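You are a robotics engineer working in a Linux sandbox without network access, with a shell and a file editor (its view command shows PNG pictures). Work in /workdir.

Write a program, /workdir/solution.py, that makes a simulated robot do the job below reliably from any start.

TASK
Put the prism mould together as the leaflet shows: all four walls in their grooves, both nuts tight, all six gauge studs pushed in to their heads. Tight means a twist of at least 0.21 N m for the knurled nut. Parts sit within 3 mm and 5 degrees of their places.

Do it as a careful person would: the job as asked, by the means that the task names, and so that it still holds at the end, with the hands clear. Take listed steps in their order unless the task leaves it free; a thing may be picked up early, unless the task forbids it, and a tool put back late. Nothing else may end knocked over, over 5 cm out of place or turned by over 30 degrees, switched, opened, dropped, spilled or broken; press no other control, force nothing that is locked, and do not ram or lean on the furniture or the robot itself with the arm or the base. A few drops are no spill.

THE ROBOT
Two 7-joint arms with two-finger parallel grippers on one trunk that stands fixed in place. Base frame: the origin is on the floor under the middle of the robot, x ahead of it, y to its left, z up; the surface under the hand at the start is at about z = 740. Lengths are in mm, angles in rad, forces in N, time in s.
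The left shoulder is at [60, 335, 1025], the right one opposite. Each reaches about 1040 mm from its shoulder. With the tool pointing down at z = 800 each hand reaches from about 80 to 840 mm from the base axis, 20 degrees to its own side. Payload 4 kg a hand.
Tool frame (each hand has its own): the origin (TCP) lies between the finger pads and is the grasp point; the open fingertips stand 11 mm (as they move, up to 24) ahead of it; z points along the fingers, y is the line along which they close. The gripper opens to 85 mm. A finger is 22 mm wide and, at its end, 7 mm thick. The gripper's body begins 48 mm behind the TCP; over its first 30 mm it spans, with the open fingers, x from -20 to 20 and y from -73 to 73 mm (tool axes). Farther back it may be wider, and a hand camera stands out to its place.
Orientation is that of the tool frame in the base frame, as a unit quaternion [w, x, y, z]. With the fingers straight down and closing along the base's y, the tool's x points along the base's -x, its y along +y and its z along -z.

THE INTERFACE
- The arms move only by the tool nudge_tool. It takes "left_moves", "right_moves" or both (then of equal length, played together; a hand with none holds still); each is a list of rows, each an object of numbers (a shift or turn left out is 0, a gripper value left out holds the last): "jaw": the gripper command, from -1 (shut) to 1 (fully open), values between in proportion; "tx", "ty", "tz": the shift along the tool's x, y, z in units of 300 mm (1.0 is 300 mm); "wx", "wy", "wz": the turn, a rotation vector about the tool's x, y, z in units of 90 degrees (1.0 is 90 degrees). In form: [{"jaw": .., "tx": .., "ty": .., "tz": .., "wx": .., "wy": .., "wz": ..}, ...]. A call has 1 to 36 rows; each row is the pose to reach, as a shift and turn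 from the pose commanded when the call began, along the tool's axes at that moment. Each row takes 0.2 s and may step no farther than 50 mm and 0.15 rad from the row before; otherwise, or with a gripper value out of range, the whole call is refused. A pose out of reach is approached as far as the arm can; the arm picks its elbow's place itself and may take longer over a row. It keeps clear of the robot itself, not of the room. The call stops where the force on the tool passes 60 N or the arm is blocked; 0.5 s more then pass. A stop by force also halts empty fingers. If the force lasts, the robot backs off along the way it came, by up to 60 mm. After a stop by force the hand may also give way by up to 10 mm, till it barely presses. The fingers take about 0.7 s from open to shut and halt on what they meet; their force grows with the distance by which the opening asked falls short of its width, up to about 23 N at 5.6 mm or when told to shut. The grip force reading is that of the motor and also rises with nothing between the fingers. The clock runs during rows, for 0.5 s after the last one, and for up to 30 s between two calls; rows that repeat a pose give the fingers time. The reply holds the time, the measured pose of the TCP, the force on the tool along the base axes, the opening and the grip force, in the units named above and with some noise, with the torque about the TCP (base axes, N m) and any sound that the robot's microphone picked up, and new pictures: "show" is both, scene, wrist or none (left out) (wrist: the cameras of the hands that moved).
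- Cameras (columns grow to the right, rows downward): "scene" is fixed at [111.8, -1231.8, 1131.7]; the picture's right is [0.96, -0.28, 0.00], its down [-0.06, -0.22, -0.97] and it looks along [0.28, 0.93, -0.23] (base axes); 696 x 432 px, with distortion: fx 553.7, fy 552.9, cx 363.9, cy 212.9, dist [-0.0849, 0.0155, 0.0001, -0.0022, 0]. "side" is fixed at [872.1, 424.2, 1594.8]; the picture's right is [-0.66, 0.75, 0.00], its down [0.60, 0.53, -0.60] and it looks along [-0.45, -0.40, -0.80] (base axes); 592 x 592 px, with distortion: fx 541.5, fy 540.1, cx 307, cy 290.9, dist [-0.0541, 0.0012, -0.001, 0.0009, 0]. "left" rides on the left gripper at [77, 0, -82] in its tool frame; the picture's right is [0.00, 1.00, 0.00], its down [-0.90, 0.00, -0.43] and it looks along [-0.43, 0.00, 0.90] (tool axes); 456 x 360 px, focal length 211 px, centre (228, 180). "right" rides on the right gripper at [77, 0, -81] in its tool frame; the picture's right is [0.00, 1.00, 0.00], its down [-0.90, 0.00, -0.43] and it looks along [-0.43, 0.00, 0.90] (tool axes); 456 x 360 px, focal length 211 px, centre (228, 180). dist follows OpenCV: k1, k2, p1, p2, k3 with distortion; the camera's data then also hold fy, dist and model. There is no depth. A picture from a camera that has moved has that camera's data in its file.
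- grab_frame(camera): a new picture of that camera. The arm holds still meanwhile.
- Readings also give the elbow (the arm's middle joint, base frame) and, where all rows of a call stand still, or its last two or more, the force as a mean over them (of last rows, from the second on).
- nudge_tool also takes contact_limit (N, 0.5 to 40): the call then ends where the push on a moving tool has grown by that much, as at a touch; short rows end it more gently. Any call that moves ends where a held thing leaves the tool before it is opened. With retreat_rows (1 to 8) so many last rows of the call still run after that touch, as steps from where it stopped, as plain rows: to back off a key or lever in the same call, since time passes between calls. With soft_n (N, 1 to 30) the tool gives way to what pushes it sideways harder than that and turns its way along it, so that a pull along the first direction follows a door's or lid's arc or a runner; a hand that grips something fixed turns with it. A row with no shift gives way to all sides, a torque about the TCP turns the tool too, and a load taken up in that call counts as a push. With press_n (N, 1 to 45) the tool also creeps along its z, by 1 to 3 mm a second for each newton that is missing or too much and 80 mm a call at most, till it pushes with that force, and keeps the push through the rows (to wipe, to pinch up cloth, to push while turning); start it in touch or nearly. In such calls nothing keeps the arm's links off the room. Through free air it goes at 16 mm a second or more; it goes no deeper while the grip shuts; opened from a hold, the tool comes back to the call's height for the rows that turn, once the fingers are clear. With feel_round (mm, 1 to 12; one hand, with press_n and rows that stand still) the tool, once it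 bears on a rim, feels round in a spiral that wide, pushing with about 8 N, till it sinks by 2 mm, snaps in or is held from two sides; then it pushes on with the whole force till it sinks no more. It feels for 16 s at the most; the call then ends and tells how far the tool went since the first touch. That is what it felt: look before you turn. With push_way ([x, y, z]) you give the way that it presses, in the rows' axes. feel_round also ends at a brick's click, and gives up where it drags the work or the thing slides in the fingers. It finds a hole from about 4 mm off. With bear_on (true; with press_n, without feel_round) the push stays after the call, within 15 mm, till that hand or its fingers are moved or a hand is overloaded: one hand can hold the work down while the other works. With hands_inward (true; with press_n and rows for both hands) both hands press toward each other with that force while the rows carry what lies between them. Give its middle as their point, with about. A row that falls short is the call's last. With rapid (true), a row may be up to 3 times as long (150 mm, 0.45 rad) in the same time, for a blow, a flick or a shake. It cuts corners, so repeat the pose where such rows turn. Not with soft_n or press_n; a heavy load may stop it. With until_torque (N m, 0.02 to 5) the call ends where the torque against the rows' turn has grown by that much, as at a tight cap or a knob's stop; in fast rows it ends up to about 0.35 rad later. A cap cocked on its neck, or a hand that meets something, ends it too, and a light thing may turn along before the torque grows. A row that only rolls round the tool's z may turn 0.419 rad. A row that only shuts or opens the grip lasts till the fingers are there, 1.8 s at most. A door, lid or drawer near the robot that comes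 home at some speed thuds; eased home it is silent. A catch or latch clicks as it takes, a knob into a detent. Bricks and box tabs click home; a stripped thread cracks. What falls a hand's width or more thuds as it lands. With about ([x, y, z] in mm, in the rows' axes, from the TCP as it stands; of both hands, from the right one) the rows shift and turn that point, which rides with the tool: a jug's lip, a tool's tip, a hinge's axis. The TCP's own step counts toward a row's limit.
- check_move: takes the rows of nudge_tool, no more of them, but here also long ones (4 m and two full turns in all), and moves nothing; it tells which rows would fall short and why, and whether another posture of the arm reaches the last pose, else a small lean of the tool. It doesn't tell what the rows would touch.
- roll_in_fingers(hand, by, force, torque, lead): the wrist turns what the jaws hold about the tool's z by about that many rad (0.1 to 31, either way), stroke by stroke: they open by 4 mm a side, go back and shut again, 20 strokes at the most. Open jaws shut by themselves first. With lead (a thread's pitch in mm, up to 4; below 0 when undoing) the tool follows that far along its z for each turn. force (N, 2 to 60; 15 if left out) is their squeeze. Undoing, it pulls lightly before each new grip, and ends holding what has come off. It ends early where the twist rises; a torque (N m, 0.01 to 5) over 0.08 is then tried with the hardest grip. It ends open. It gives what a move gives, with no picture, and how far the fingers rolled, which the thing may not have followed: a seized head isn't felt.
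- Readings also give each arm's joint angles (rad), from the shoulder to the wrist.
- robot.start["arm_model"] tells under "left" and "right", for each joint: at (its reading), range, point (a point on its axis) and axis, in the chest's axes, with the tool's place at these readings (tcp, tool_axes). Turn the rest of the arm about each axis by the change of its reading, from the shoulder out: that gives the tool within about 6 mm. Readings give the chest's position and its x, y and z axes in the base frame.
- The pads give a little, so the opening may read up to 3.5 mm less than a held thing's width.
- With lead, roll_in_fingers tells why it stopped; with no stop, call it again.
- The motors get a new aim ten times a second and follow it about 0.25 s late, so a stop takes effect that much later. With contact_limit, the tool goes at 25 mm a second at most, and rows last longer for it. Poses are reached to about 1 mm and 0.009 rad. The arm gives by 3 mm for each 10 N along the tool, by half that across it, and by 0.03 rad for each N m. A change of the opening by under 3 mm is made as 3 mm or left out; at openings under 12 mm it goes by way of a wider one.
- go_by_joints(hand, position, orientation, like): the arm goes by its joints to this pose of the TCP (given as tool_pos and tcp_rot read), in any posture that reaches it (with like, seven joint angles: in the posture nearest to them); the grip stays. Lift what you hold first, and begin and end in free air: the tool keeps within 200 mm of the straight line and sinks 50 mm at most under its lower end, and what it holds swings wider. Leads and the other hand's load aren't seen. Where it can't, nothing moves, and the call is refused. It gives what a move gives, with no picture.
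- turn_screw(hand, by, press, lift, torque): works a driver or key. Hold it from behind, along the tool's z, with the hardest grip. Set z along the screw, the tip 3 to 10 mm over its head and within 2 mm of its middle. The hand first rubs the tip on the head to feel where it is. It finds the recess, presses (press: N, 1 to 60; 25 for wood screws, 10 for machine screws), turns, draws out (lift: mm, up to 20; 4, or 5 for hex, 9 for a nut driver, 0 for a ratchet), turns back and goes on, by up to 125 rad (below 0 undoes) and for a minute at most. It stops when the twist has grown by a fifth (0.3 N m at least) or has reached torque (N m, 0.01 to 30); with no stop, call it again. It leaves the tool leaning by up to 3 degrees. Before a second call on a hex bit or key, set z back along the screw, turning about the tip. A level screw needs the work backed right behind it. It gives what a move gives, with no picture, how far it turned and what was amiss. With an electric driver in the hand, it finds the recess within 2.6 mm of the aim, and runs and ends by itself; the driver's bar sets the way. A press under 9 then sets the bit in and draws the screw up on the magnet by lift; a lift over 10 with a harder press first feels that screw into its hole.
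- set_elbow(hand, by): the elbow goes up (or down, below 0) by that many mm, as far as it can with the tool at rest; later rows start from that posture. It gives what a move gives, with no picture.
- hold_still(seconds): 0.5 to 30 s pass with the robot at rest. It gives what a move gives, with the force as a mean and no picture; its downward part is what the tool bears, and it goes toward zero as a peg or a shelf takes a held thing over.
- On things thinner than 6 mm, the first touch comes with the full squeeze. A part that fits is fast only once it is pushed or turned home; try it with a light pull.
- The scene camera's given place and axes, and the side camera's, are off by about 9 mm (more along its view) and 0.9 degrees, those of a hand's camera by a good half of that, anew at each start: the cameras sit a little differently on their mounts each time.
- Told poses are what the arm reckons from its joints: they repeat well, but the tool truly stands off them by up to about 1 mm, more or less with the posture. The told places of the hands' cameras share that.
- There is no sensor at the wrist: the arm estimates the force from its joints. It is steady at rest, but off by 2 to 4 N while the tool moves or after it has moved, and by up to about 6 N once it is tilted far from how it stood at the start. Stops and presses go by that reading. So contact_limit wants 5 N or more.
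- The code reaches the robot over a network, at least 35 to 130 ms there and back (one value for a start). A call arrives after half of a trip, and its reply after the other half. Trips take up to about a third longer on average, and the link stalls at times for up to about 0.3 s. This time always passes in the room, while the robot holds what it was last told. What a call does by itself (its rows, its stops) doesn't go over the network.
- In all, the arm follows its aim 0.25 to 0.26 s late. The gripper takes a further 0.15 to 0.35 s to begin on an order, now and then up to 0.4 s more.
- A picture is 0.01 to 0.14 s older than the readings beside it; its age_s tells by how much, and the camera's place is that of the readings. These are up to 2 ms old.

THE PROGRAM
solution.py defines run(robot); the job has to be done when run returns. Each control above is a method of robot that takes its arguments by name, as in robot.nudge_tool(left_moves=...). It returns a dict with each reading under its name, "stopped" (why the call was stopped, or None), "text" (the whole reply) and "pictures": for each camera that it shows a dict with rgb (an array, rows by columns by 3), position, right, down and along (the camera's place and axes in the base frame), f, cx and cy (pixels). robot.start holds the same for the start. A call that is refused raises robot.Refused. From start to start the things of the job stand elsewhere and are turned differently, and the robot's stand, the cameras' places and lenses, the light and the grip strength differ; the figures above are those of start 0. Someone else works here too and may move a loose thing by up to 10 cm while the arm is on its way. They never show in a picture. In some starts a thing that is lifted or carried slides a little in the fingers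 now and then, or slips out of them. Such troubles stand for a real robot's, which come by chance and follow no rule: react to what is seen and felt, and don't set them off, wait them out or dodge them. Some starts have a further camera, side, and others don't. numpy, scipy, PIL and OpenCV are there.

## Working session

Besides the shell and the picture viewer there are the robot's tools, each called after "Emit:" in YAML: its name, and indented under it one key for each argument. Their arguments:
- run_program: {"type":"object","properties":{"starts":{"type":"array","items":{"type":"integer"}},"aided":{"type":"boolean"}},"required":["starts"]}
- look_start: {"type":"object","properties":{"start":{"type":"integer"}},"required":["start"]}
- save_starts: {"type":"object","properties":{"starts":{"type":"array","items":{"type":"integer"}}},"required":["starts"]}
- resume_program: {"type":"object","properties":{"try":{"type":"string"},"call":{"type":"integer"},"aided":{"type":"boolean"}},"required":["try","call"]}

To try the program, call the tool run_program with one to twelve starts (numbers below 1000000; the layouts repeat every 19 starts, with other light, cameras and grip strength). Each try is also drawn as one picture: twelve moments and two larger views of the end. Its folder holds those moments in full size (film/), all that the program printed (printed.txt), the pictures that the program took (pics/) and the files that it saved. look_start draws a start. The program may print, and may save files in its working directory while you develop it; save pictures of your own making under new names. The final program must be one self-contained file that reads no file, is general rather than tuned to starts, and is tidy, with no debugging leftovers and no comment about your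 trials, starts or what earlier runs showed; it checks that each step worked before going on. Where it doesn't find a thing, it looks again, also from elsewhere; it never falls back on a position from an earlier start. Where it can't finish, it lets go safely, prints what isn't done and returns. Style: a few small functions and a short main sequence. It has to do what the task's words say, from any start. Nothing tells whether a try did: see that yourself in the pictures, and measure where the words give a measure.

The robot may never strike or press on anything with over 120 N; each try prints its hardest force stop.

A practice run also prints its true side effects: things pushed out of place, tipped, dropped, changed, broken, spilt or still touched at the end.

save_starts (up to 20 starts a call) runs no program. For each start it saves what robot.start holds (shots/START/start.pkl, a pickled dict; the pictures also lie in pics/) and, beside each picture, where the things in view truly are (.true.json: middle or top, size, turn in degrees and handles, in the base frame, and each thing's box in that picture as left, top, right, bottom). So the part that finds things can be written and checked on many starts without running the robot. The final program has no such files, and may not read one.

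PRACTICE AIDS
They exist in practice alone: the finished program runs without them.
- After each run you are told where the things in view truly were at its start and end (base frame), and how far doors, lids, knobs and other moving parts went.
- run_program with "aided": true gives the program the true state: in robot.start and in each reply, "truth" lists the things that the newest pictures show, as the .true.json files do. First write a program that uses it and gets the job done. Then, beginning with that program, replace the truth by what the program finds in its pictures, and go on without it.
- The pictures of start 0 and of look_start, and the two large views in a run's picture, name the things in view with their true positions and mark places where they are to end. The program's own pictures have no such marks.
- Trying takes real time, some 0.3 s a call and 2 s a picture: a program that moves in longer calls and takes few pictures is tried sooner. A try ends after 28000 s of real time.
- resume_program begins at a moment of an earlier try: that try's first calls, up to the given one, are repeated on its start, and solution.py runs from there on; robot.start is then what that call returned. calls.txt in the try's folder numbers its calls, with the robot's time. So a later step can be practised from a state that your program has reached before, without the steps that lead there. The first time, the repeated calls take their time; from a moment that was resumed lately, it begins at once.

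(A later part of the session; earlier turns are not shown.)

Emit:
run_program:
  starts: [0,2,3,4,5,7,11,14]

```text
start 0: the program ran to its end; ended at 1650 s after 669 calls; force stops 0; side effects: none; picture: runs/015_start0/film.png
truly, at the start (base frame, mm): mould base middle [492.0, -17.0, 774.0], turned -88.0 degrees; end plate middle [552.0, -210.0, 760.0], turned 87.0 degrees; end plate middle [470.0, 179.0, 760.0], turned -90.0 degrees; mould wall middle [465.0, 327.0, 766.0], turned -92.0 degrees; mould wall middle [673.0, 160.0, 760.0], turned -119.0 degrees; mould wall middle [360.0, 302.0, 760.0], turned 78.0 degrees; mould wall middle [393.0, 131.0, 760.0], turned 178.0 degrees; gauge stud middle [365.0, -246.0, 747.0], turned -53.0 degrees; gauge stud middle [449.0, -301.0, 747.0], turned -105.0 degrees; gauge stud middle [529.0, -279.0, 747.0], turned -72.0 degrees; gauge stud middle [380.0, -312.0, 747.0], turned -55.0 degrees; gauge stud middle [483.0, -385.0, 747.0], turned -87.0 degrees; gauge stud middle [648.0, -294.0, 747.0], turned -68.0 degrees; knurled nut middle [612.0, -398.0, 747.0], turned -148.0 degrees; knurled nut middle [396.0, -456.0, 747.0], turned -120.0 degrees; wooden holder middle [540.0, 325.0, 748.0], turned -92.0 degrees
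truly, at the end (base frame, mm): mould base middle [492.0, -17.0, 774.0], turned -88.0 degrees; end plate middle [494.0, -105.0, 774.0], turned -89.0 degrees; end plate middle [490.0, 71.0, 774.0], turned 91.0 degrees; mould wall middle [567.0, -14.0, 774.0], turned 92.0 degrees; mould wall middle [517.0, -16.0, 774.0], turned -88.0 degrees; mould wall middle [467.0, -18.0, 774.0], turned 91.0 degrees; mould wall middle [417.0, -19.0, 774.0], turned -88.0 degrees; gauge stud middle [540.0, 79.0, 774.0], turned -9.0 degrees; gauge stud middle [444.0, -112.0, 774.0], turned 46.0 degrees; gauge stud middle [495.0, -111.0, 774.0], turned 144.0 degrees; gauge stud middle [490.0, 77.0, 774.0], turned 19.0 degrees; gauge stud middle [440.0, 76.0, 774.0], turned 169.0 degrees; gauge stud middle [544.0, -109.0, 774.0], turned -152.0 degrees; knurled nut middle [398.0, 69.0, 801.0], turned -63.0 degrees; knurled nut middle [587.0, -102.0, 801.0], turned 157.0 degrees; wooden holder middle [539.0, 325.0, 748.0], turned -91.0 degrees

start 2: the program ran to its end; ended at 2088 s after 876 calls; force stops 0; side effects: none; picture: runs/015_start2/film.png
truly, at the start (base frame, mm): mould base middle [698.0, 124.0, 774.0], turned -172.0 degrees; end plate middle [562.0, -67.0, 760.0], turned 111.0 degrees; end plate middle [455.0, 207.0, 760.0], turned 6.0 degrees; mould wall middle [571.0, 420.0, 766.0], turned -91.0 degrees; mould wall middle [601.0, 302.0, 760.0], turned -178.0 degrees; mould wall middle [671.0, 418.0, 766.0], turned -91.0 degrees; mould wall middle [811.0, 382.0, 760.0], turned -122.0 degrees; gauge stud middle [521.0, -198.0, 747.0], turned -97.0 degrees; gauge stud middle [693.0, -217.0, 747.0], turned -53.0 degrees; gauge stud middle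 [767.0, -68.0, 747.0], turned -65.0 degrees; gauge stud middle [470.0, -181.0, 747.0], turned -100.0 degrees; gauge stud middle [597.0, -279.0, 747.0], turned -98.0 degrees; gauge stud middle [751.0, -264.0, 747.0], turned -59.0 degrees; knurled nut middle [702.0, -289.0, 747.0], turned 96.0 degrees; knurled nut middle [665.0, -341.0, 747.0], turned 157.0 degrees; wooden holder middle [646.0, 418.0, 748.0], turned -91.0 degrees
truly, at the end (base frame, mm): mould base middle [698.0, 124.0, 774.0], turned -171.0 degrees; end plate middle [611.0, 112.0, 774.0], turned -172.0 degrees; end plate middle [785.0, 137.0, 774.0], turned 8.0 degrees; mould wall middle [687.0, 199.0, 774.0], turned -172.0 degrees; mould wall middle [695.0, 149.0, 774.0], turned -172.0 degrees; mould wall middle [702.0, 100.0, 774.0], turned -172.0 degrees; mould wall middle [709.0, 50.0, 774.0], turned -172.0 degrees; gauge stud middle [799.0, 88.0, 774.0], turned 110.0 degrees; gauge stud middle [605.0, 111.0, 774.0], turned -69.0 degrees; gauge stud middle [791.0, 137.0, 774.0], turned 99.0 degrees; gauge stud middle [598.0, 161.0, 774.0], turned 110.0 degrees; gauge stud middle [612.0, 62.0, 774.0], turned 148.0 degrees; gauge stud middle [784.0, 187.0, 774.0], turned -68.0 degrees; knurled nut middle [625.0, 20.0, 801.0], turned -90.0 degrees; knurled nut middle [772.0, 228.0, 801.0], turned 155.0 degrees; wooden holder middle [645.0, 418.0, 748.0], turned -91.0 degrees

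start 3: the program ran to its end; ended at 1633 s after 632 calls; force stops 0; side effects: none; picture: runs/015_start3/film.png
truly, at the start (base frame, mm): mould base middle [543.0, 114.0, 774.0], turned 84.0 degrees; end plate middle [672.0, -59.0, 760.0], turned -83.0 degrees; end plate middle [502.0, 319.0, 760.0], turned 79.0 degrees; mould wall middle [380.0, 96.0, 760.0], turned 89.0 degrees; mould wall middle [750.0, 343.0, 760.0], turned -105.0 degrees; mould wall middle [583.0, 504.0, 766.0], turned -67.0 degrees; mould wall middle [629.0, 524.0, 766.0], turned -67.0 degrees; gauge stud middle [390.0, -77.0, 747.0], turned -85.0 degrees; gauge stud middle [507.0, -104.0, 747.0], turned -120.0 degrees; gauge stud middle [641.0, -154.0, 747.0], turned -99.0 degrees; gauge stud middle [481.0, -183.0, 747.0], turned -106.0 degrees; gauge stud middle [539.0, -234.0, 747.0], turned -66.0 degrees; gauge stud middle [641.0, -228.0, 747.0], turned -80.0 degrees; knurled nut middle [643.0, -282.0, 747.0], turned 85.0 degrees; knurled nut middle [443.0, -54.0, 747.0], turned 133.0 degrees; wooden holder middle [561.0, 494.0, 748.0], turned -67.0 degrees
truly, at the end (base frame, mm): mould base middle [543.0, 114.0, 774.0], turned 84.0 degrees; end plate middle [533.0, 27.0, 774.0], turned -97.0 degrees; end plate middle [554.0, 202.0, 774.0], turned 83.0 degrees; mould wall middle [518.0, 117.0, 774.0], turned -97.0 degrees; mould wall middle [468.0, 123.0, 774.0], turned 83.0 degrees; mould wall middle [618.0, 106.0, 774.0], turned -97.0 degrees; mould wall middle [568.0, 112.0, 774.0], turned 83.0 degrees; gauge stud middle [505.0, 214.0, 774.0], turned -173.0 degrees; gauge stud middle [604.0, 202.0, 774.0], turned -18.0 degrees; gauge stud middle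 [533.0, 21.0, 774.0], turned 51.0 degrees; gauge stud middle [555.0, 208.0, 774.0], turned 5.0 degrees; gauge stud middle [582.0, 15.0, 774.0], turned -80.0 degrees; gauge stud middle [483.0, 27.0, 774.0], turned -173.0 degrees; knurled nut middle [462.0, 212.0, 801.0], turned 162.0 degrees; knurled nut middle [625.0, 17.0, 801.0], turned -4.0 degrees; wooden holder middle [560.0, 494.0, 748.0], turned -67.0 degrees

start 4: the program ran to its end; ended at 1541 s after 573 calls; force stops 0; side effects: none; picture: runs/015_start4/film.png
truly, at the start (base frame, mm): mould base middle [534.0, -59.0, 774.0], turned 91.0 degrees; end plate middle [554.0, -209.0, 760.0], turned -91.0 degrees; end plate middle [634.0, 102.0, 760.0], turned -101.0 degrees; mould wall middle [364.0, 114.0, 760.0], turned 103.0 degrees; mould wall middle [555.0, 335.0, 766.0], turned -87.0 degrees; mould wall middle [434.0, 275.0, 760.0], turned -88.0 degrees; mould wall middle [589.0, 180.0, 760.0], turned 168.0 degrees; gauge stud middle [415.0, -265.0, 747.0], turned -70.0 degrees; gauge stud middle [620.0, -297.0, 747.0], turned -126.0 degrees; gauge stud middle [491.0, -296.0, 747.0], turned -106.0 degrees; gauge stud middle [373.0, -395.0, 747.0], turned -98.0 degrees; gauge stud middle [465.0, -401.0, 747.0], turned -91.0 degrees; gauge stud middle [563.0, -334.0, 747.0], turned -113.0 degrees; knurled nut middle [520.0, -461.0, 747.0], turned -44.0 degrees; knurled nut middle [362.0, -223.0, 747.0], turned -118.0 degrees; wooden holder middle [580.0, 336.0, 748.0], turned -87.0 degrees
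truly, at the end (base frame, mm): mould base middle [534.0, -59.0, 774.0], turned 91.0 degrees; end plate middle [535.0, -147.0, 774.0], turned -89.0 degrees; end plate middle [532.0, 28.0, 774.0], turned 91.0 degrees; mould wall middle [509.0, -60.0, 774.0], turned -89.0 degrees; mould wall middle [608.0, -57.0, 774.0], turned -89.0 degrees; mould wall middle [558.0, -59.0, 774.0], turned 91.0 degrees; mould wall middle [459.0, -61.0, 774.0], turned 91.0 degrees; gauge stud middle [482.0, 33.0, 774.0], turned -135.0 degrees; gauge stud middle [582.0, 35.0, 774.0], turned -33.0 degrees; gauge stud middle [586.0, -152.0, 774.0], turned 134.0 degrees; gauge stud middle [536.0, -153.0, 774.0], turned -11.0 degrees; gauge stud middle [532.0, 34.0, 774.0], turned 98.0 degrees; gauge stud middle [485.0, -154.0, 774.0], turned -167.0 degrees; knurled nut middle [440.0, 26.0, 801.0], turned 55.0 degrees; knurled nut middle [628.0, -145.0, 801.0], turned 129.0 degrees; wooden holder middle [580.0, 336.0, 748.0], turned -87.0 degrees

start 5: the program ran to its end; ended at 1470 s after 565 calls; force stops 0; side effects: none; picture: runs/015_start5/film.png
truly, at the start (base frame, mm): mould base middle [598.0, 56.0, 774.0], turned 87.0 degrees; end plate middle [659.0, -97.0, 760.0], turned -98.0 degrees; end plate middle [730.0, 228.0, 760.0], turned 109.0 degrees; mould wall middle [541.0, 388.0, 766.0], turned -93.0 degrees; mould wall middle [461.0, 438.0, 760.0], turned -107.0 degrees; mould wall middle [640.0, 382.0, 766.0], turned -93.0 degrees; mould wall middle [831.0, 393.0, 760.0], turned -98.0 degrees; gauge stud middle [526.0, -92.0, 747.0], turned -90.0 degrees; gauge stud middle [502.0, -185.0, 747.0], turned -120.0 degrees; gauge stud middle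 [637.0, -205.0, 747.0], turned -55.0 degrees; gauge stud middle [471.0, -297.0, 747.0], turned -86.0 degrees; gauge stud middle [527.0, -276.0, 747.0], turned -111.0 degrees; gauge stud middle [702.0, -195.0, 747.0], turned -77.0 degrees; knurled nut middle [750.0, -190.0, 747.0], turned -113.0 degrees; knurled nut middle [475.0, -120.0, 747.0], turned 90.0 degrees; wooden holder middle [615.0, 384.0, 748.0], turned -93.0 degrees
truly, at the end (base frame, mm): mould base middle [598.0, 56.0, 774.0], turned 87.0 degrees; end plate middle [593.0, -31.0, 774.0], turned -93.0 degrees; end plate middle [604.0, 144.0, 774.0], turned 87.0 degrees; mould wall middle [623.0, 55.0, 774.0], turned -93.0 degrees; mould wall middle [574.0, 58.0, 774.0], turned 87.0 degrees; mould wall middle [674.0, 52.0, 774.0], turned 87.0 degrees; mould wall middle [523.0, 60.0, 774.0], turned -93.0 degrees; gauge stud middle [654.0, 148.0, 774.0], turned -171.0 degrees; gauge stud middle [604.0, 150.0, 774.0], turned -17.0 degrees; gauge stud middle [593.0, -37.0, 774.0], turned 38.0 degrees; gauge stud middle [643.0, -40.0, 774.0], turned -68.0 degrees; gauge stud middle [554.0, 153.0, 774.0], turned 9.0 degrees; gauge stud middle [542.0, -35.0, 774.0], turned -170.0 degrees; knurled nut middle [686.0, -36.0, 801.0], turned 131.0 degrees; knurled nut middle [511.0, 149.0, 801.0], turned 139.0 degrees; wooden holder middle [615.0, 384.0, 748.0], turned -93.0 degrees

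start 7: the program ran to its end; ended at 1496 s after 590 calls; force stops 0; side effects: none; picture: runs/015_start7/film.png
truly, at the start (base frame, mm): mould base middle [649.0, -2.0, 774.0], turned 9.0 degrees; end plate middle [470.0, -44.0, 760.0], turned -168.0 degrees; end plate middle [532.0, 166.0, 760.0], turned 87.0 degrees; mould wall middle [421.0, 286.0, 766.0], turned -87.0 degrees; mould wall middle [471.0, 289.0, 766.0], turned -87.0 degrees; mould wall middle [521.0, 292.0, 766.0], turned -87.0 degrees; mould wall middle [773.0, 313.0, 760.0], turned -102.0 degrees; gauge stud middle [437.0, -284.0, 747.0], turned -116.0 degrees; gauge stud middle [660.0, -206.0, 747.0], turned -54.0 degrees; gauge stud middle [504.0, -286.0, 747.0], turned -126.0 degrees; gauge stud middle [559.0, -268.0, 747.0], turned -75.0 degrees; gauge stud middle [644.0, -371.0, 747.0], turned -73.0 degrees; gauge stud middle [552.0, -399.0, 747.0], turned -113.0 degrees; knurled nut middle [716.0, -350.0, 747.0], turned -4.0 degrees; knurled nut middle [433.0, -227.0, 747.0], turned -103.0 degrees; wooden holder middle [496.0, 290.0, 748.0], turned -87.0 degrees
truly, at the end (base frame, mm): mould base middle [649.0, -2.0, 774.0], turned 9.0 degrees; end plate middle [562.0, -15.0, 774.0], turned -171.0 degrees; end plate middle [736.0, 11.0, 774.0], turned 8.0 degrees; mould wall middle [637.0, 72.0, 774.0], turned -171.0 degrees; mould wall middle [653.0, -27.0, 774.0], turned -171.0 degrees; mould wall middle [645.0, 22.0, 774.0], turned 9.0 degrees; mould wall middle [660.0, -76.0, 774.0], turned -171.0 degrees; gauge stud middle [742.0, 12.0, 774.0], turned -159.0 degrees; gauge stud middle [564.0, -65.0, 774.0], turned -67.0 degrees; gauge stud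 middle [734.0, 61.0, 774.0], turned 113.0 degrees; gauge stud middle [556.0, -16.0, 774.0], turned 110.0 degrees; gauge stud middle [749.0, -37.0, 774.0], turned 85.0 degrees; gauge stud middle [549.0, 34.0, 774.0], turned 110.0 degrees; knurled nut middle [722.0, 102.0, 801.0], turned -3.0 degrees; knurled nut middle [576.0, -106.0, 801.0], turned 60.0 degrees; wooden holder middle [496.0, 290.0, 748.0], turned -87.0 degrees

start 11: the program ran to its end; ended at 1553 s after 616 calls; force stops 0; side effects: none; picture: runs/015_start11/film.png
truly, at the start (base frame, mm): mould base middle [586.0, 86.0, 774.0], turned -90.0 degrees; end plate middle [616.0, -97.0, 760.0], turned -87.0 degrees; end plate middle [412.0, 88.0, 760.0], turned -5.0 degrees; mould wall middle [693.0, 275.0, 760.0], turned -164.0 degrees; mould wall middle [555.0, 436.0, 766.0], turned -85.0 degrees; mould wall middle [443.0, 442.0, 760.0], turned -86.0 degrees; mould wall middle [655.0, 445.0, 766.0], turned -85.0 degrees; gauge stud middle [485.0, -70.0, 747.0], turned -101.0 degrees; gauge stud middle [431.0, -75.0, 747.0], turned -71.0 degrees; gauge stud middle [532.0, -153.0, 747.0], turned -95.0 degrees; gauge stud middle [461.0, -147.0, 747.0], turned -119.0 degrees; gauge stud middle [648.0, -210.0, 747.0], turned -95.0 degrees; gauge stud middle [656.0, -283.0, 747.0], turned -55.0 degrees; knurled nut middle [748.0, 148.0, 747.0], turned 65.0 degrees; knurled nut middle [733.0, -198.0, 747.0], turned 74.0 degrees; wooden holder middle [580.0, 438.0, 748.0], turned -85.0 degrees
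truly, at the end (base frame, mm): mould base middle [586.0, 86.0, 774.0], turned -90.0 degrees; end plate middle [586.0, -2.0, 774.0], turned -90.0 degrees; end plate middle [585.0, 174.0, 774.0], turned 90.0 degrees; mould wall middle [661.0, 86.0, 774.0], turned -90.0 degrees; mould wall middle [510.0, 85.0, 774.0], turned -90.0 degrees; mould wall middle [561.0, 85.0, 774.0], turned 90.0 degrees; mould wall middle [611.0, 86.0, 774.0], turned 90.0 degrees; gauge stud middle [585.0, 180.0, 774.0], turned -141.0 degrees; gauge stud middle [586.0, -8.0, 774.0], turned 168.0 degrees; gauge stud middle [535.0, 180.0, 774.0], turned -133.0 degrees; gauge stud middle [636.0, 180.0, 774.0], turned 28.0 degrees; gauge stud middle [536.0, -8.0, 774.0], turned -12.0 degrees; gauge stud middle [636.0, -8.0, 774.0], turned -134.0 degrees; knurled nut middle [493.0, 173.0, 801.0], turned 159.0 degrees; knurled nut middle [678.0, -2.0, 801.0], turned -40.0 degrees; wooden holder middle [580.0, 438.0, 748.0], turned -85.0 degrees

start 14: the program ran to its end; ended at 1849 s after 743 calls; force stops 0; side effects: none; picture: runs/015_start14/film.png
truly, at the start (base frame, mm): mould base middle [525.0, 36.0, 774.0], turned -90.0 degrees; end plate middle [741.0, -12.0, 760.0], turned 173.0 degrees; end plate middle [547.0, 213.0, 760.0], turned 90.0 degrees; mould wall middle [602.0, 332.0, 766.0], turned -73.0 degrees; mould wall middle [650.0, 347.0, 766.0], turned -73.0 degrees; mould wall middle [477.0, 369.0, 760.0], turned -64.0 degrees; mould wall middle [686.0, 81.0, 760.0], turned 93.0 degrees; gauge stud middle [397.0, -126.0, 747.0], turned -113.0 degrees; gauge stud middle [537.0, -225.0, 747.0], turned -92.0 degrees; gauge stud middle [624.0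, -197.0, 747.0], turned -115.0 degrees; gauge stud middle [434.0, -351.0, 747.0], turned -91.0 degrees; gauge stud middle [490.0, -340.0, 747.0], turned -111.0 degrees; gauge stud middle [663.0, -280.0, 747.0], turned -68.0 degrees; knurled nut middle [688.0, -214.0, 747.0], turned -172.0 degrees; knurled nut middle [566.0, -163.0, 747.0], turned -96.0 degrees; wooden holder middle [674.0, 355.0, 748.0], turned -73.0 degrees
truly, at the end (base frame, mm): mould base middle [525.0, 36.0, 774.0], turned -90.0 degrees; end plate middle [525.0, -52.0, 774.0], turned -90.0 degrees; end plate middle [526.0, 125.0, 774.0], turned 90.0 degrees; mould wall middle [601.0, 37.0, 774.0], turned 90.0 degrees; mould wall middle [450.0, 36.0, 774.0], turned -90.0 degrees; mould wall middle [500.0, 36.0, 774.0], turned -90.0 degrees; mould wall middle [550.0, 36.0, 774.0], turned 90.0 degrees; gauge stud middle [575.0, 131.0, 774.0], turned -12.0 degrees; gauge stud middle [575.0, -58.0, 774.0], turned 40.0 degrees; gauge stud middle [525.0, 131.0, 774.0], turned -12.0 degrees; gauge stud middle [525.0, -58.0, 774.0], turned -167.0 degrees; gauge stud middle [475.0, -58.0, 774.0], turned -12.0 degrees; gauge stud middle [476.0, 131.0, 774.0], turned 12.0 degrees; knurled nut middle [433.0, 124.0, 801.0], turned -100.0 degrees; knurled nut middle [618.0, -51.0, 801.0], turned 150.0 degrees
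```

```bash
cd /workdir; ls runs; for s in 0 2 3 4 5 7 11 14; do echo "== $s"; grep -E "Looking again|Error|Traceback|put together|Not in|fallen|hand over" runs/015_start$s/dbg.txt; done
```

```text
002_start0
003_start1
004_start0
004_start12
004_start14
004_start16
004_start2
004_start3
004_start4
004_start5
004_start7
004_start8
005_start0
005_start13
005_start4
006_start4
007_start4
008_start0
008_start14
008_start3
008_start4
009_start14
010_start14
011_start14
012_start0
012_start14
012_start2
012_start3
012_start4
012_start7
013_start7
014_start1
014_start10
014_start11
014_start5
014_start6
014_start7
014_start8
014_start9
015_start0
015_start11
015_start14
015_start2
015_start3
015_start4
015_start5
015_start7
== 0
 135  303.1 Looking again: the fingers missed the nut
 175  384.8 fallen? wall 0.91 4 [358.78 303.66 759.59] [0.   0.01 1.  ]
 189  414.4 fallen? gauge stud 0.74 3 [ 532.15 -290.15  744.21] [-0.08 -0.09  0.99]
 201  431.5 fallen? gauge stud 0.72 4 [ 643.46 -280.63  746.42] [-0.    0.12  0.99]
 669 1649.6 The mould is put together.
== 2
  99  219.6 Looking again: the end plate slipped out
 143  306.6 fallen? gauge stud 0.74 4 [ 520.94 -211.18  745.55] [0.05 0.04 1.  ]
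 291  954.0 Looking again: the wall slipped out
 339 1060.7 fallen? gauge stud 0.75 4 [ 473.41 -170.17  745.54] [0.04 0.09 1.  ]
 717 1785.2 Looking again: the gauge stud is not in its place
 757 1857.4 fallen? gauge stud 0.82 4 [828.36 125.56 747.97] [ 0.29 -0.02  0.96]
 876 2087.9 The mould is put together.
== 3
 104  239.5 Looking again: the end plate slipped out
 146  326.4 fallen? end plate 0.87 4 [529.7   -3.33 759.01] [ 0. -0.  1.]
 632 1633.1 The mould is put together.
== 4
 573 1541.0 The mould is put together.
== 5
 565 1469.5 The mould is put together.
== 7
 590 1496.3 The mould is put together.
== 11
 114  245.5 Looking again: the end plate slipped out
 156  326.2 fallen? end plate 0.91 4 [586.4  174.14 772.4 ] [ 0. -0.  1.]
 616 1552.7 The mould is put together.
== 14
 105  234.6 Looking again: the end plate slipped out
 147  319.5 fallen? end plate 0.91 4 [533.48 -19.14 760.74] [-0. -1. -0.]
 161  358.4 hand over 0.00 [450.     0.   854.28] [ 1.  0. -0.]
 192  420.0 Looking again: the end plate slipped out
 240  532.5 fallen? end plate 0.86 4 [510.24  51.1  772.96] [0.   0.01 1.  ]
 743 1848.7 The mould is put together.
```

```bash
cd /workdir; cat build.sh; wc -l src/*; cat src/a_frames.py src/b_shapes.py src/c_vision.py
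```

```text
#!/bin/bash
cd /workdir
if [ $# = 0 ]; then cat src/[a-z]_*.py | grep -v '^ *note(' > solution.py; else cat src/[a-z]_*.py > solution.py; fi
for f in "$@"; do printf '\n\n' >> solution.py; cat dev/$f.py >> solution.py; done
python3 -m py_compile solution.py
  100 src/a_frames.py
  175 src/b_shapes.py
  234 src/c_vision.py
  146 src/c_w_find.py
  163 src/d_hand.py
  218 src/e_bench.py
  205 src/f_handle.py
  254 src/g_assemble.py
  191 src/h_recover.py
 1686 total
"""Assembles the prism mould in the leaflet's order: end plates, nuts, walls, gauge studs.

Every part is found in the hand cameras' pictures by fitting its edges. Poses are 4x4
matrices in mm. Long parts lie along their own x axis and are gripped across their y axis.
"""
import itertools
from collections import namedtuple
from functools import cached_property, lru_cache, partial

import cv2
import numpy as np
from numpy.linalg import inv, norm
from scipy.ndimage import gaussian_filter1d
from scipy.spatial import cKDTree
from scipy.spatial.transform import Rotation

TABLE = 740.0
DEG = np.pi / 180


class Trouble(Exception):
    """A step did not work out."""


# ---------------------------------------------------------------- frames

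def frame(rotation=np.eye(3), position=(0, 0, 0)):
    pose = np.eye(4)
    pose[:3, :3], pose[:3, 3] = rotation, position
    return pose


def shift(x=0.0, y=0.0, z=0.0):
    return frame(position=(x, y, z))


def turn(axis, degrees):
    c, s = np.cos(degrees * DEG), np.sin(degrees * DEG)
    i, j = {"x": (1, 2), "y": (2, 0), "z": (0, 1)}[axis]
    pose = np.eye(4)
    pose[i, i], pose[i, j], pose[j, i], pose[j, j] = c, -s, s, c
    return pose


def twist(v):
    """The pose given by a shift (mm) and a rotation vector (rad)."""
    return frame(Rotation.from_rotvec(v[3:]).as_matrix(), v[:3])


def twist_of(pose):
    return np.r_[pose[:3, 3], Rotation.from_matrix(pose[:3, :3]).as_rotvec()]


def apart(a, b):
    """Distance (mm) and angle (degrees) between two poses."""
    v = twist_of(inv(a) @ b)
    return norm(v[:3]), norm(v[3:]) / DEG


def nearest(poses, target):
    """The pose that is turned most nearly as the target is."""
    return min(poses, key=lambda pose: apart(pose, target)[1])


def heading(position, direction):
    """The frame whose x axis points along a direction and whose y axis is level."""
    x, y, z = direction
    return shift(*position) @ turn("z", np.arctan2(y, x) / DEG) @ turn("y", -np.arctan2(z, np.hypot(x, y)) / DEG)


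def upright(pose):
    """The level frame at a pose, with its x axis turned as that of the pose."""
    return heading(pose[:3, 3], pose[:3, 0] * (1, 1, 0))


def apply(pose, points):
    return np.asarray(points, float) @ pose[:3, :3].T + pose[:3, 3]


def unit(v):
    return v / (norm(v, axis=-1, keepdims=True) + 1e-12)


def dot(a, b):
    return (a * b).sum(-1)


def cheapest(options):
    """The option whose first item, its cost, is least."""
    return min(options, key=lambda option: option[0], default=(np.inf,))


def spread(mm, degrees):
    """Standard deviations of a pose along and about its own axes."""
    return np.r_[np.array(mm, float), np.array(degrees, float) * DEG] + 1e-6


DOWN = turn("y", 180)


# ---------------------------------------------------------------- shapes

def circle(radius, corners=24):
    angles = np.arange(corners) * 2 * np.pi / corners
    return radius * np.c_[np.cos(angles), np.sin(angles)]


def rectangle(x, y):
    return np.array([(-x, -y), (x, -y), (x, y), (-x, y)], float)


def edge(a, b, face1, face2, inner, spacing):
    """Samples of an edge: point, direction, the two faces' normals, weight off the outline."""
    count = max(1 if norm(b - a) < 9 else 6, int(norm(b - a) / spacing))
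    return [np.r_[a + (b - a) * (k + 0.5) / count, unit(b - a), face1, face2, inner]
            for k in range(count)]


def prism(outline, low, high, axis=2, inner=1.0, ends=(0, 1), spacing=3.0):
    """Edge samples of a counter-clockwise outline drawn out along an axis."""
    def lift(uv, w):
        return np.roll(np.r_[uv, w], axis + 1)

    along = unit(np.roll(outline, -1, 0) - outline)
    out = np.c_[along[:, 1], -along[:, 0]]
    samples = []
    for i, a in enumerate(outline):
        b = outline[(i + 1) % len(outline)]
        for end in ends:
            w = (low, high)[end]
            samples += edge(lift(a, w), lift(b, w), lift(out[i], 0), lift((0, 0), 2 * end - 1),
                            inner, spacing)
        if out[i - 1] @ along[i] < 0:
            sharp = out[i - 1] @ out[i] < 0.9
            samples += edge(lift(a, low), lift(a, high), lift(out[i - 1], 0), lift(out[i], 0),
                            inner * sharp, spacing)
    return samples


def hole(centre, normal, radius):
    normal = np.array(normal, float)
    u, v = np.roll(abs(normal), 1), np.roll(abs(normal), 2)
    return [np.r_[centre + radius * (c * u + s * v), c * v - s * u, normal, normal, 1.0]
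            for c, s in circle(1, 10)]


class Shape:
    """A kind of thing: its colour, the axis that tells how it faces, edge samples and boxes for its bulk."""

    def __init__(self, name, colour, facing, samples, boxes, bevel=0.0):
        self.name, self.colour, self.facing, self.bevel = name, colour, facing, bevel
        self.samples = np.array(samples)
        self.points, self.boxes = self.samples[:, :3], np.array(boxes, float)
        low, high = self.boxes[0]
        self.half = -low
        grid = np.array(list(itertools.product(np.linspace(0.08, 0.92, 7), (0.3, 0.7), (0.3, 0.7))))
        self.inside = low + grid * (high - low)
        self.top = np.c_[self.inside[::2, :2], np.full(len(grid) // 2, high[2])]


GROOVES = (-75, -25, 25, 75)
GAUGE_HOLES = (-50, 0, 50)
BASE_THICKNESS = 14.0


def base_shape():
    samples = prism(rectangle(110, 105), -BASE_THICKNESS, 0, inner=0, spacing=4)
    boxes = [((-110, -105, -BASE_THICKNESS), (110, 105, 0))]
    for x, y in itertools.product((-92, 92), (-88, 88)):
        height = 55 if x * y < 0 else 20
        boxes.append(((x - 3, y - 3, 0), (x + 3, y + 3, height)))
    return Shape("base", "dark", 2, samples, boxes, bevel=1.8)


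def plate_shape():
    notches = [(x + dx, y) for x in GROOVES[::-1]
               for dx, y in ((5.4, 8), (5.4, 3.7), (-5.4, 3.7), (-5.4, 8))]
    outline = np.array([(-102, -8), (102, -8), (102, 8)] + notches + [(-102, 8)])
    samples = prism(outline, -20, 20)
    for sign in (-1, 1):
        for x in (-92, 92):
            samples += hole((x, 0, 20 * sign), (0, 0, sign), 3.3)
        for x in GAUGE_HOLES:
            samples += hole((x, 8 * sign, 0), (0, sign, 0), 3.2)
    cuts = [-102] + [x + dx for x in GROOVES for dx in (-5.4, 5.4)] + [102]
    lands = [((a, 0, -20), (b, 8, 20)) for a, b in zip(cuts[::2], cuts[1::2])]
    return Shape("end plate", "blue", 1, samples, [((-102, -8, -20), (102, 3.7, 20))] + lands, bevel=0.4)


def leaflet_shape():
    up = np.array([0, 0, 1.0])
    rules = [((x, -141, 0), (x, 115, 0)) for x in (-101, 0, 101)] + [((-202, y, 0), (202, y, 0)) for y in (-13, 115)]
    printed = [sample for a, b in np.array(rules, float) for sample in edge(a, b, up, up, 1.0, 10)]
    return Shape("leaflet", "paper", 1, prism(rectangle(210, 148.5), -2, 0, ends=(1,), spacing=10) + printed,
                 [((-210, -148.5, -2), (210, 148.5, 0))])


BASE = base_shape()
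PLATE = plate_shape()
WALL = Shape("wall", "steel", 1, prism(rectangle(83.2, 4.8), -20, 20), [((-84, -5, -20), (84, 5, 20))], bevel=0.6)
STUD = Shape("gauge stud", "brass", 0,
             prism(circle(8.08, 6), -10, 10, axis=0, spacing=2)
             + prism(circle(3, 16), 10, 33, axis=0, ends=(), spacing=2),
             [((-10, -6, -6), (10, 6, 6)), ((10, -2, -2), (35, 2, 2))])
NUT = Shape("nut", "brass", 2,
            prism(circle(13.8, 32), -5, 5) + prism(circle(8, 20), -9.7, -5, ends=(0,))
            + hole((0, 0, 5), (0, 0, 1), 3.2) + hole((0, 0, -9.7), (0, 0, -1), 3.2),
            [((-9.7, -9.7, -5), (9.7, 9.7, 5)), ((-13, -4.5, -5), (13, 4.5, 5)),
             ((-4.5, -13, -5), (4.5, 13, 5)), ((-6, -6, -9.7), (6, 6, -5))])
LEAFLET = leaflet_shape()
BARS = (PLATE, WALL)


class Thing:
    """One thing on the table: is it on the mould, does it lie in no usual way, how clearly was it seen?"""

    def __init__(self, shape, pose):
        self.shape, self.pose = shape, pose
        self.placed, self.askew, self.score = False, False, 0.0

    @property
    def at(self):
        return self.pose[:3, 3]

    def distance(self, points):
        """How far each point is from the thing's bulk; below zero inside it."""
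        local = apply(inv(self.pose), points)[:, None]
        out = np.maximum(self.shape.boxes[:, 0] - local, local - self.shape.boxes[:, 1])
        return (norm(np.maximum(out, 0), axis=2) + np.minimum(out.max(2), 0)).min(1)

    def hides(self, points, eye, margin):
        """Which points the thing, grown by the margin, covers as seen from the eye."""
        local = apply(inv(self.pose), points)[:, None]
        ray = apply(inv(self.pose), eye) - local + 1e-9
        a = (self.shape.boxes[:, 0] - margin - local) / ray
        b = (self.shape.boxes[:, 1] + margin - local) / ray
        enter, leave = np.minimum(a, b).max(2), np.maximum(a, b).min(2)
        return ((enter < leave) & (leave > 0) & (enter < 1)).any(1)


def fingertip(opening):
    """How far the fingertips stand ahead of the TCP."""
    return np.sqrt(57.15 ** 2 - (opening / 2 - 5) ** 2) - 32.5


def hand_pieces(opening):
    """The hand as tapered blocks, each between two levels of (x range, y range, z); fingers first."""
    tip, h = fingertip(opening), opening / 2
    finger = [(11, h, h + 7, tip), (11, h, h + 8, tip - 6), (11, h, h + 14, tip - 8), (11, h, h + 14, tip - 37)]
    inner_link = [(19.5, h, h + 12, tip - 40), (19.5, 5, 22, -70)]
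    outer_link = [(9, h, h + 14, tip - 35), (10, h + 5, h + 33, tip - 50), (9, 15, 73, -62), (9, 15, 68, -90)]
    pieces = [[((-x, x), (side * a, side * b), z) for x, a, b, z in pair]
              for side in (-1, 1) for link in (finger, inner_link, outer_link) for pair in zip(link, link[1:])]
    pieces.append([((-20, 20), (-20, 20), -52), ((-20, 20), (-42, 42), -85)])
    for xs, y, near, far in (((-57, 40), 38, -85, -125), ((60, 100), 16, -82, -120),
                             ((-40, 80), 50, -130, -180), ((-48, 48), 48, -180, -340)):
        pieces.append([(xs, (-y, y), near), (xs, (-y, y), far)])
    return [np.array([[[(x, y, z) for y in ys] for x in xs] for xs, ys, z in piece]) for piece in pieces]


def block_points(corners, spacing):
    """Points spread through a block given by its 2 x 2 x 2 corners."""
    for axis in range(3):
        a, b = np.take(corners, 0, axis), np.take(corners, 1, axis)
        steps = np.linspace(0, 1, 2 + int(norm(b - a, axis=-1).max() / spacing))
        corners = np.stack([a + (b - a) * s for s in steps], axis)
    return corners.reshape(-1, 3)


@lru_cache
def hand_points(opening):
    return np.vstack([block_points(piece, 7 if piece[..., 2].min() > -45 else 28)
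                      for piece in hand_pieces(opening)])


# ---------------------------------------------------------------- seeing

CAMERA_MOUNT = shift(76.8, 0, -81.5) @ turn("y", -25.47) @ turn("z", 90)
ORIENTATIONS, RIVAL_EDGES = 12, 3


class View:
    """One picture of a hand's camera."""

    def __init__(self, hand, picture):
        self.hand, self.focal = hand, picture["f"]
        self.centre = np.array([picture["cx"], picture["cy"]]) - 0.5
        axes = Rotation.from_matrix(np.c_[picture["right"], picture["down"], picture["along"]])
        self.told = frame(axes.as_matrix(), picture["position"]) @ inv(CAMERA_MOUNT)
        self.rgb = np.asarray(picture["rgb"], np.float32)
        self.free = self.beside_hand(hand.opening)

    @property
    def tool(self):
        return shift(*self.hand.bias) @ self.told

    @property
    def camera(self):
        return self.tool @ self.hand.mount

    def pixels(self, seen):
        """Pixels of points given in the camera's frame."""
        return seen[..., :2] / np.maximum(seen[..., 2:], 5) * self.focal + self.centre

    def project(self, points):
        return self.pixels(apply(inv(self.camera), points))

    def ground(self, pixels, height):
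        """Where the pixels' rays meet a level plane; far away if they do not."""
        flat = (np.asarray(pixels, float) - self.centre) / self.focal
        rays = np.c_[flat, np.ones(len(flat))] @ self.camera[:3, :3].T
        return self.camera[:3, 3] + rays * (height - self.camera[2, 3]) / np.minimum(rays[:, 2:], -0.02)

    def index(self, pixels):
        """Row and column of pixels; those outside the picture fall on its border, which is not free."""
        whole = np.clip(np.rint(pixels), 0, np.array(self.rgb.shape[1::-1]) - 1).astype(int)
        return whole[..., 1], whole[..., 0]

    def beside_hand(self, opening):
        covered = np.zeros(self.rgb.shape[:2], np.uint8)
        for piece in hand_pieces(opening + 1)[:-4]:
            corners = self.pixels(apply(inv(self.hand.mount), piece.reshape(-1, 3)))
            cv2.fillConvexPoly(covered, cv2.convexHull(np.rint(corners).astype(np.int32)), 1)
        covered[[0, -1]] = covered[:, [0, -1]] = 1
        return cv2.dilate(covered, np.ones((7, 7) if self.hand.calibrated else (17, 17))) == 0

    def silhouette(self, thing, margin):
        """The pixels that a thing, grown by the margin, takes up."""
        covered = np.zeros(self.free.shape, np.uint8)
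        for box in thing.shape.boxes:
            corners = self.project(apply(thing.pose, list(itertools.product(*(box + [[-margin], [margin]]).T))))
            cv2.fillConvexPoly(covered, cv2.convexHull(np.rint(corners).astype(np.int32)), 1)
        return cv2.dilate(covered, np.ones((5, 5))) > 0

    def unhidden(self, seen, things):
        """Which points in the camera's frame none of the things hide."""
        clear, camera = np.ones(seen.shape[:-1], bool), self.camera
        for thing in things:
            clear &= ~thing.hides(apply(camera, seen).reshape(-1, 3), camera[:3, 3], -0.5).reshape(clear.shape)
        return clear

    @cached_property
    def table_colours(self):
        grid = np.mgrid[380:740:10, -600:600:10, TABLE:TABLE + 1].reshape(3, -1).T
        where = self.index(self.project(grid))
        colours = self.rgb[where][self.free[where]]
        return 1 + (colours if len(colours) > 100 else self.rgb[self.free])

    @cached_property
    def balanced(self):
        """The picture scaled so that the table top is 1 in each colour."""
        first = self.hand.first_view.table_colours
        tint = np.median(first / first.mean(1, keepdims=True), 0)
        return (self.rgb + 1) / np.float32(tint * np.percentile(self.table_colours.mean(1), 75))

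    @cached_property
    def channels(self):
        """Lightness and stretched colour differences, which tell steel from a shadow."""
        return self.balanced @ np.float32([(100, 500, -100), (100, 0, 200), (100, -500, -100)])

    @cached_property
    def colours(self):
        rgb = cv2.GaussianBlur(self.balanced, (0, 0), 0.8)
        (red, green, blue), light = np.log(rgb).transpose(2, 0, 1), rgb.mean(2)
        warmth, yellow = red - blue, 3 * green - 2 * red - blue > -0.05
        return {"blue": warmth < -0.2, "brass": (warmth > 0.3) & yellow, "steel": (warmth > 0.018) & (warmth < 0.27),
                "dark": (abs(warmth - 0.05) < 0.2) & (light < 0.68), "paper": (warmth > 0.03) & (light > 0.6),
                "table": (abs(warmth) < 0.05) & (light > 0.65)}

    @cached_property
    def edges(self):
        """For each direction of an edge's normal, how clearly such an edge runs near each pixel."""
        smooth = cv2.GaussianBlur(self.channels, (0, 0), 0.9)
        dy, dx = np.gradient(smooth, axis=(0, 1))
        xx, xy, yy = dot(dx, dx), dot(dx, dy), dot(dy, dy)
        angles = np.arange(ORIENTATIONS) * np.pi / ORIENTATIONS
        slopes = [np.sqrt(abs(c * c * xx + 2 * c * s * xy + s * s * yy))
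                  for c, s in zip(np.cos(angles).tolist(), np.sin(angles).tolist())]
        maps = []
        for k, slope in enumerate(slopes):
            ridge = slope - np.maximum(1.3 * slopes[k - ORIENTATIONS // 2], cv2.GaussianBlur(slope, (0, 0), 2.5))
            maps.append(cv2.dilate(np.clip(ridge / 4 * 255, 0, 255).astype(np.uint8), np.ones((2, 2))))
        return np.array(maps)

    @cached_property
    def segments(self):
        images = self.channels[..., 0] * 0.7, cv2.GaussianBlur(self.channels[..., 1], (0, 0), 0.8) + 128
        found = [cv2.createLineSegmentDetector(quant=1.2).detect(np.uint8(image.clip(0, 255)))[0] for image in images]
        lines = np.vstack([np.zeros((0, 2, 2))] + [part.reshape(-1, 2, 2) for part in found if part is not None])
        return lines[self.free[self.index(lines.mean(1))] & (norm(lines[:, 0] - lines[:, 1], axis=1) > 14)]

    def edge_at(self, seen, along):
        """How clearly an edge runs along a direction at points in the camera's frame, and whether they are in view."""
        tangent = along[..., :2] * seen[..., 2:] - seen[..., :2] * along[..., 2:]
        direction = np.rint(np.arctan2(tangent[..., 0], -tangent[..., 1]) / np.pi * ORIENTATIONS).astype(int)
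        where = self.index(self.pixels(seen))
        return self.edges[(direction % ORIENTATIONS, *where)] / np.float32(255), self.free[where]

    def blobs(self, colour):
        """The middles of the patches of this colour that are about as large as a small part."""
        _, _, stats, centres = cv2.connectedComponentsWithStats(np.uint8(self.colours[colour] & self.free))
        places = self.ground(centres, TABLE + 8)
        area = stats[:, cv2.CC_STAT_AREA] * (norm(places - self.camera[:3, 3], axis=1) / self.focal) ** 2
        return centres[(area > 120) & (area < 2500) & on_table(places)]

    def find_edges(self, pixels, normals, reach):
        """How far along each normal the clearest few edges of the picture lie, and how strong they are."""
        steps = np.arange(-reach - 2, reach + 2.1, 0.25)
        lines = pixels[:, None] + steps[:, None] * normals[:, None]
        along = normals[:, None, ::-1] * (-1, 1)
        profile = sum(cv2.remap(self.channels, (lines + k * along).astype(np.float32), None, cv2.INTER_CUBIC,
                                borderMode=cv2.BORDER_REPLICATE) for k in (-1, 0, 1))
        slope = norm(gaussian_filter1d(profile, 2.4, axis=1, order=1), axis=2) * 4 / 3
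        before, peak, after = slope[:, :-2], slope[:, 1:-1], slope[:, 2:]
        strength = peak * (peak > before) * (peak >= after)
        offset = steps[1:-1] + 0.125 * (before - after) / np.minimum(before - 2 * peak + after, -1e-6)
        best = np.arange(len(pixels))[:, None], np.argsort(-strength, axis=1)[:, :RIVAL_EDGES]
        return offset[best].clip(-99, 99), strength[best]


def visible_edges(thing, view, others):
    """The thing's edge samples that the view shows: points, outward normals in the picture,
    weights, and whether they lie on the outline."""
    samples, eye = thing.shape.samples, view.camera[:3, 3]
    point, along, face1, face2 = (samples[:, k:k + 3] for k in (0, 3, 6, 9))
    ray = unit(apply(inv(thing.pose), eye) - point)
    outline = (dot(ray, face1) > 0) != (dot(ray, face2) > 0)
    weight = np.where(outline, 1, 0.7 * samples[:, 12] * (dot(ray, face1) > 0))
    out = unit(np.cross(along, ray))
    out *= np.where(dot(out, face1 + face2) < 0, -1, 1)[:, None]
    point = point - out * (thing.shape.bevel * outline * np.maximum(dot(out, face1 + face2) - 1, 0))[:, None]
    points = apply(thing.pose, point)
    pixels = view.project(points)
    tangent = unit(view.project(apply(thing.pose, point + 0.1 * along)) - pixels)
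    normals = tangent[:, ::-1] * (-1, 1)
    normals *= np.sign(dot(normals, view.project(apply(thing.pose, point + 0.1 * out)) - pixels))[:, None]
    keep = (weight > 0) & view.free[view.index(pixels)] & (abs(dot(along, ray)) < 0.97)
    keep[keep] = ~thing.hides(points[keep], eye, -0.25 - thing.shape.bevel)
    for other in others:
        if other is not thing:
            keep[keep] = ~other.hides(points[keep], eye, 0.0)
    points, pixels, normals, weight, outline = (a[keep] for a in (points, pixels, normals, weight, outline))
    gaps = pixels[:, None] - pixels
    across, sideways = abs(dot(gaps, normals[:, None])), norm(gaps, axis=2)
    crowded = ((across > 0.5) & (across < 3) & (sideways < 3 * across) & (abs(normals @ normals.T) > 0.95)).any(1)
    return points, normals, weight * np.where(crowded, 0.3 * outline, 1), outline


def measure_edges(things, view, others, reach):
    """For the things' edge samples in a view: how far off the picture's edges lie, how clear they are,
    the samples' weights, points and normals, and whether they lie on the outline."""
    points, normals, weight, outline = map(np.concatenate, zip(
        *(visible_edges(thing, view, [*things, *others]) for thing in things)))
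    offset = strength = np.zeros((0, RIVAL_EDGES))
    if len(points):
        offset, strength = view.find_edges(view.project(points), normals, reach)
    return offset, np.clip((strength - 3) / 9, 0, 1) * np.sqrt((strength + 1) / (strength[:, :1] + 1)), \
        weight, points, normals, outline


def edge_slopes(body, view, points, normals, outline):
    """How the edges move in the picture with the body's pose, the camera's mount and the glow round outlines."""
    to_camera, local = inv(view.camera) @ body, apply(inv(body), points)
    seen = apply(to_camera, local)
    slope = np.c_[normals, -dot(normals, seen[:, :2]) / seen[:, 2]] * view.focal / seen[:, 2:]
    turned = slope @ to_camera[:3, :3]
    return np.c_[turned, np.cross(local, turned), -slope, -np.cross(seen, slope), outline]


def best_step(slopes, offset, clarity, weight, state, reach):
    """The step that brings most samples onto edges, tried from several beginnings, and the share found.
    Steps and state are in units of the expected spread."""
    unity = np.eye(len(state))
    scatter = np.linalg.cholesky(inv(unity + slopes.T @ slopes / (len(slopes) + 1) * (3 / reach) ** 2))
    steps = np.random.default_rng(0).normal(size=(int(6 * reach) if reach > 2 else 1, len(state))) @ scatter.T
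    steps[0] = 0
    for width in np.geomspace(0.6 + 0.3 * reach, 0.4 + 0.08 * reach, 7):
        error = offset - (steps @ slopes.T)[..., None]
        nearness = 1 / (1 + (error / width) ** 2)
        merit = clarity * nearness
        trust = weight[:, None] * merit * nearness * (merit == merit.max(2, keepdims=True)) / 0.7 ** 2
        steps += np.linalg.solve((slopes.T * trust.sum(2)[:, None]) @ slopes + unity,
                                 (dot(trust, error) @ slopes - state - steps)[..., None])[..., 0]
    best = np.argmax(merit.max(2) @ weight - dot(state + steps, state + steps))
    found = (np.minimum(2 * clarity, 1) * (abs(error[best]) < 0.9)).max(1)
    return steps[best], found @ weight / (weight.sum() + 8)


def fit(things, views, sigma, about=None, others=(), reaches=(4, 2, 1.3), mount_sigma=None):
    """Move the things, as one body, till their edges fall on those in the pictures.

    sigma says how far they may be off along and about the axes of the frame `about`. With
    mount_sigma the camera's mount is fitted too. Returns the share of the edges that were found.
    """
    hand = views[0].hand
    about = upright(things[0].pose) if about is None else about
    local, mount = [inv(about) @ thing.pose for thing in things], hand.mount
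    prior = np.r_[sigma, np.zeros(6) if mount_sigma is None else mount_sigma, 0.25]
    state, body = np.zeros(13), about
    for reach in reaches:
        measured = [measure_edges(things, view, others, reach) for view in views]
        slopes = np.vstack([edge_slopes(body, view, *m[3:]) for view, m in zip(views, measured)]) * prior
        offset, clarity, weight = (np.concatenate([m[k] for m in measured]) for k in range(3))
        step, share = best_step(slopes, offset - slopes[:, 12:] * state[12], clarity, weight, state, reach)
        state += step
        body, hand.mount = about @ twist(state[:6] * prior[:6]), mount @ twist(state[6:12] * prior[6:12])
        for thing, pose in zip(things, local):
            thing.pose = body @ pose
    return share
```

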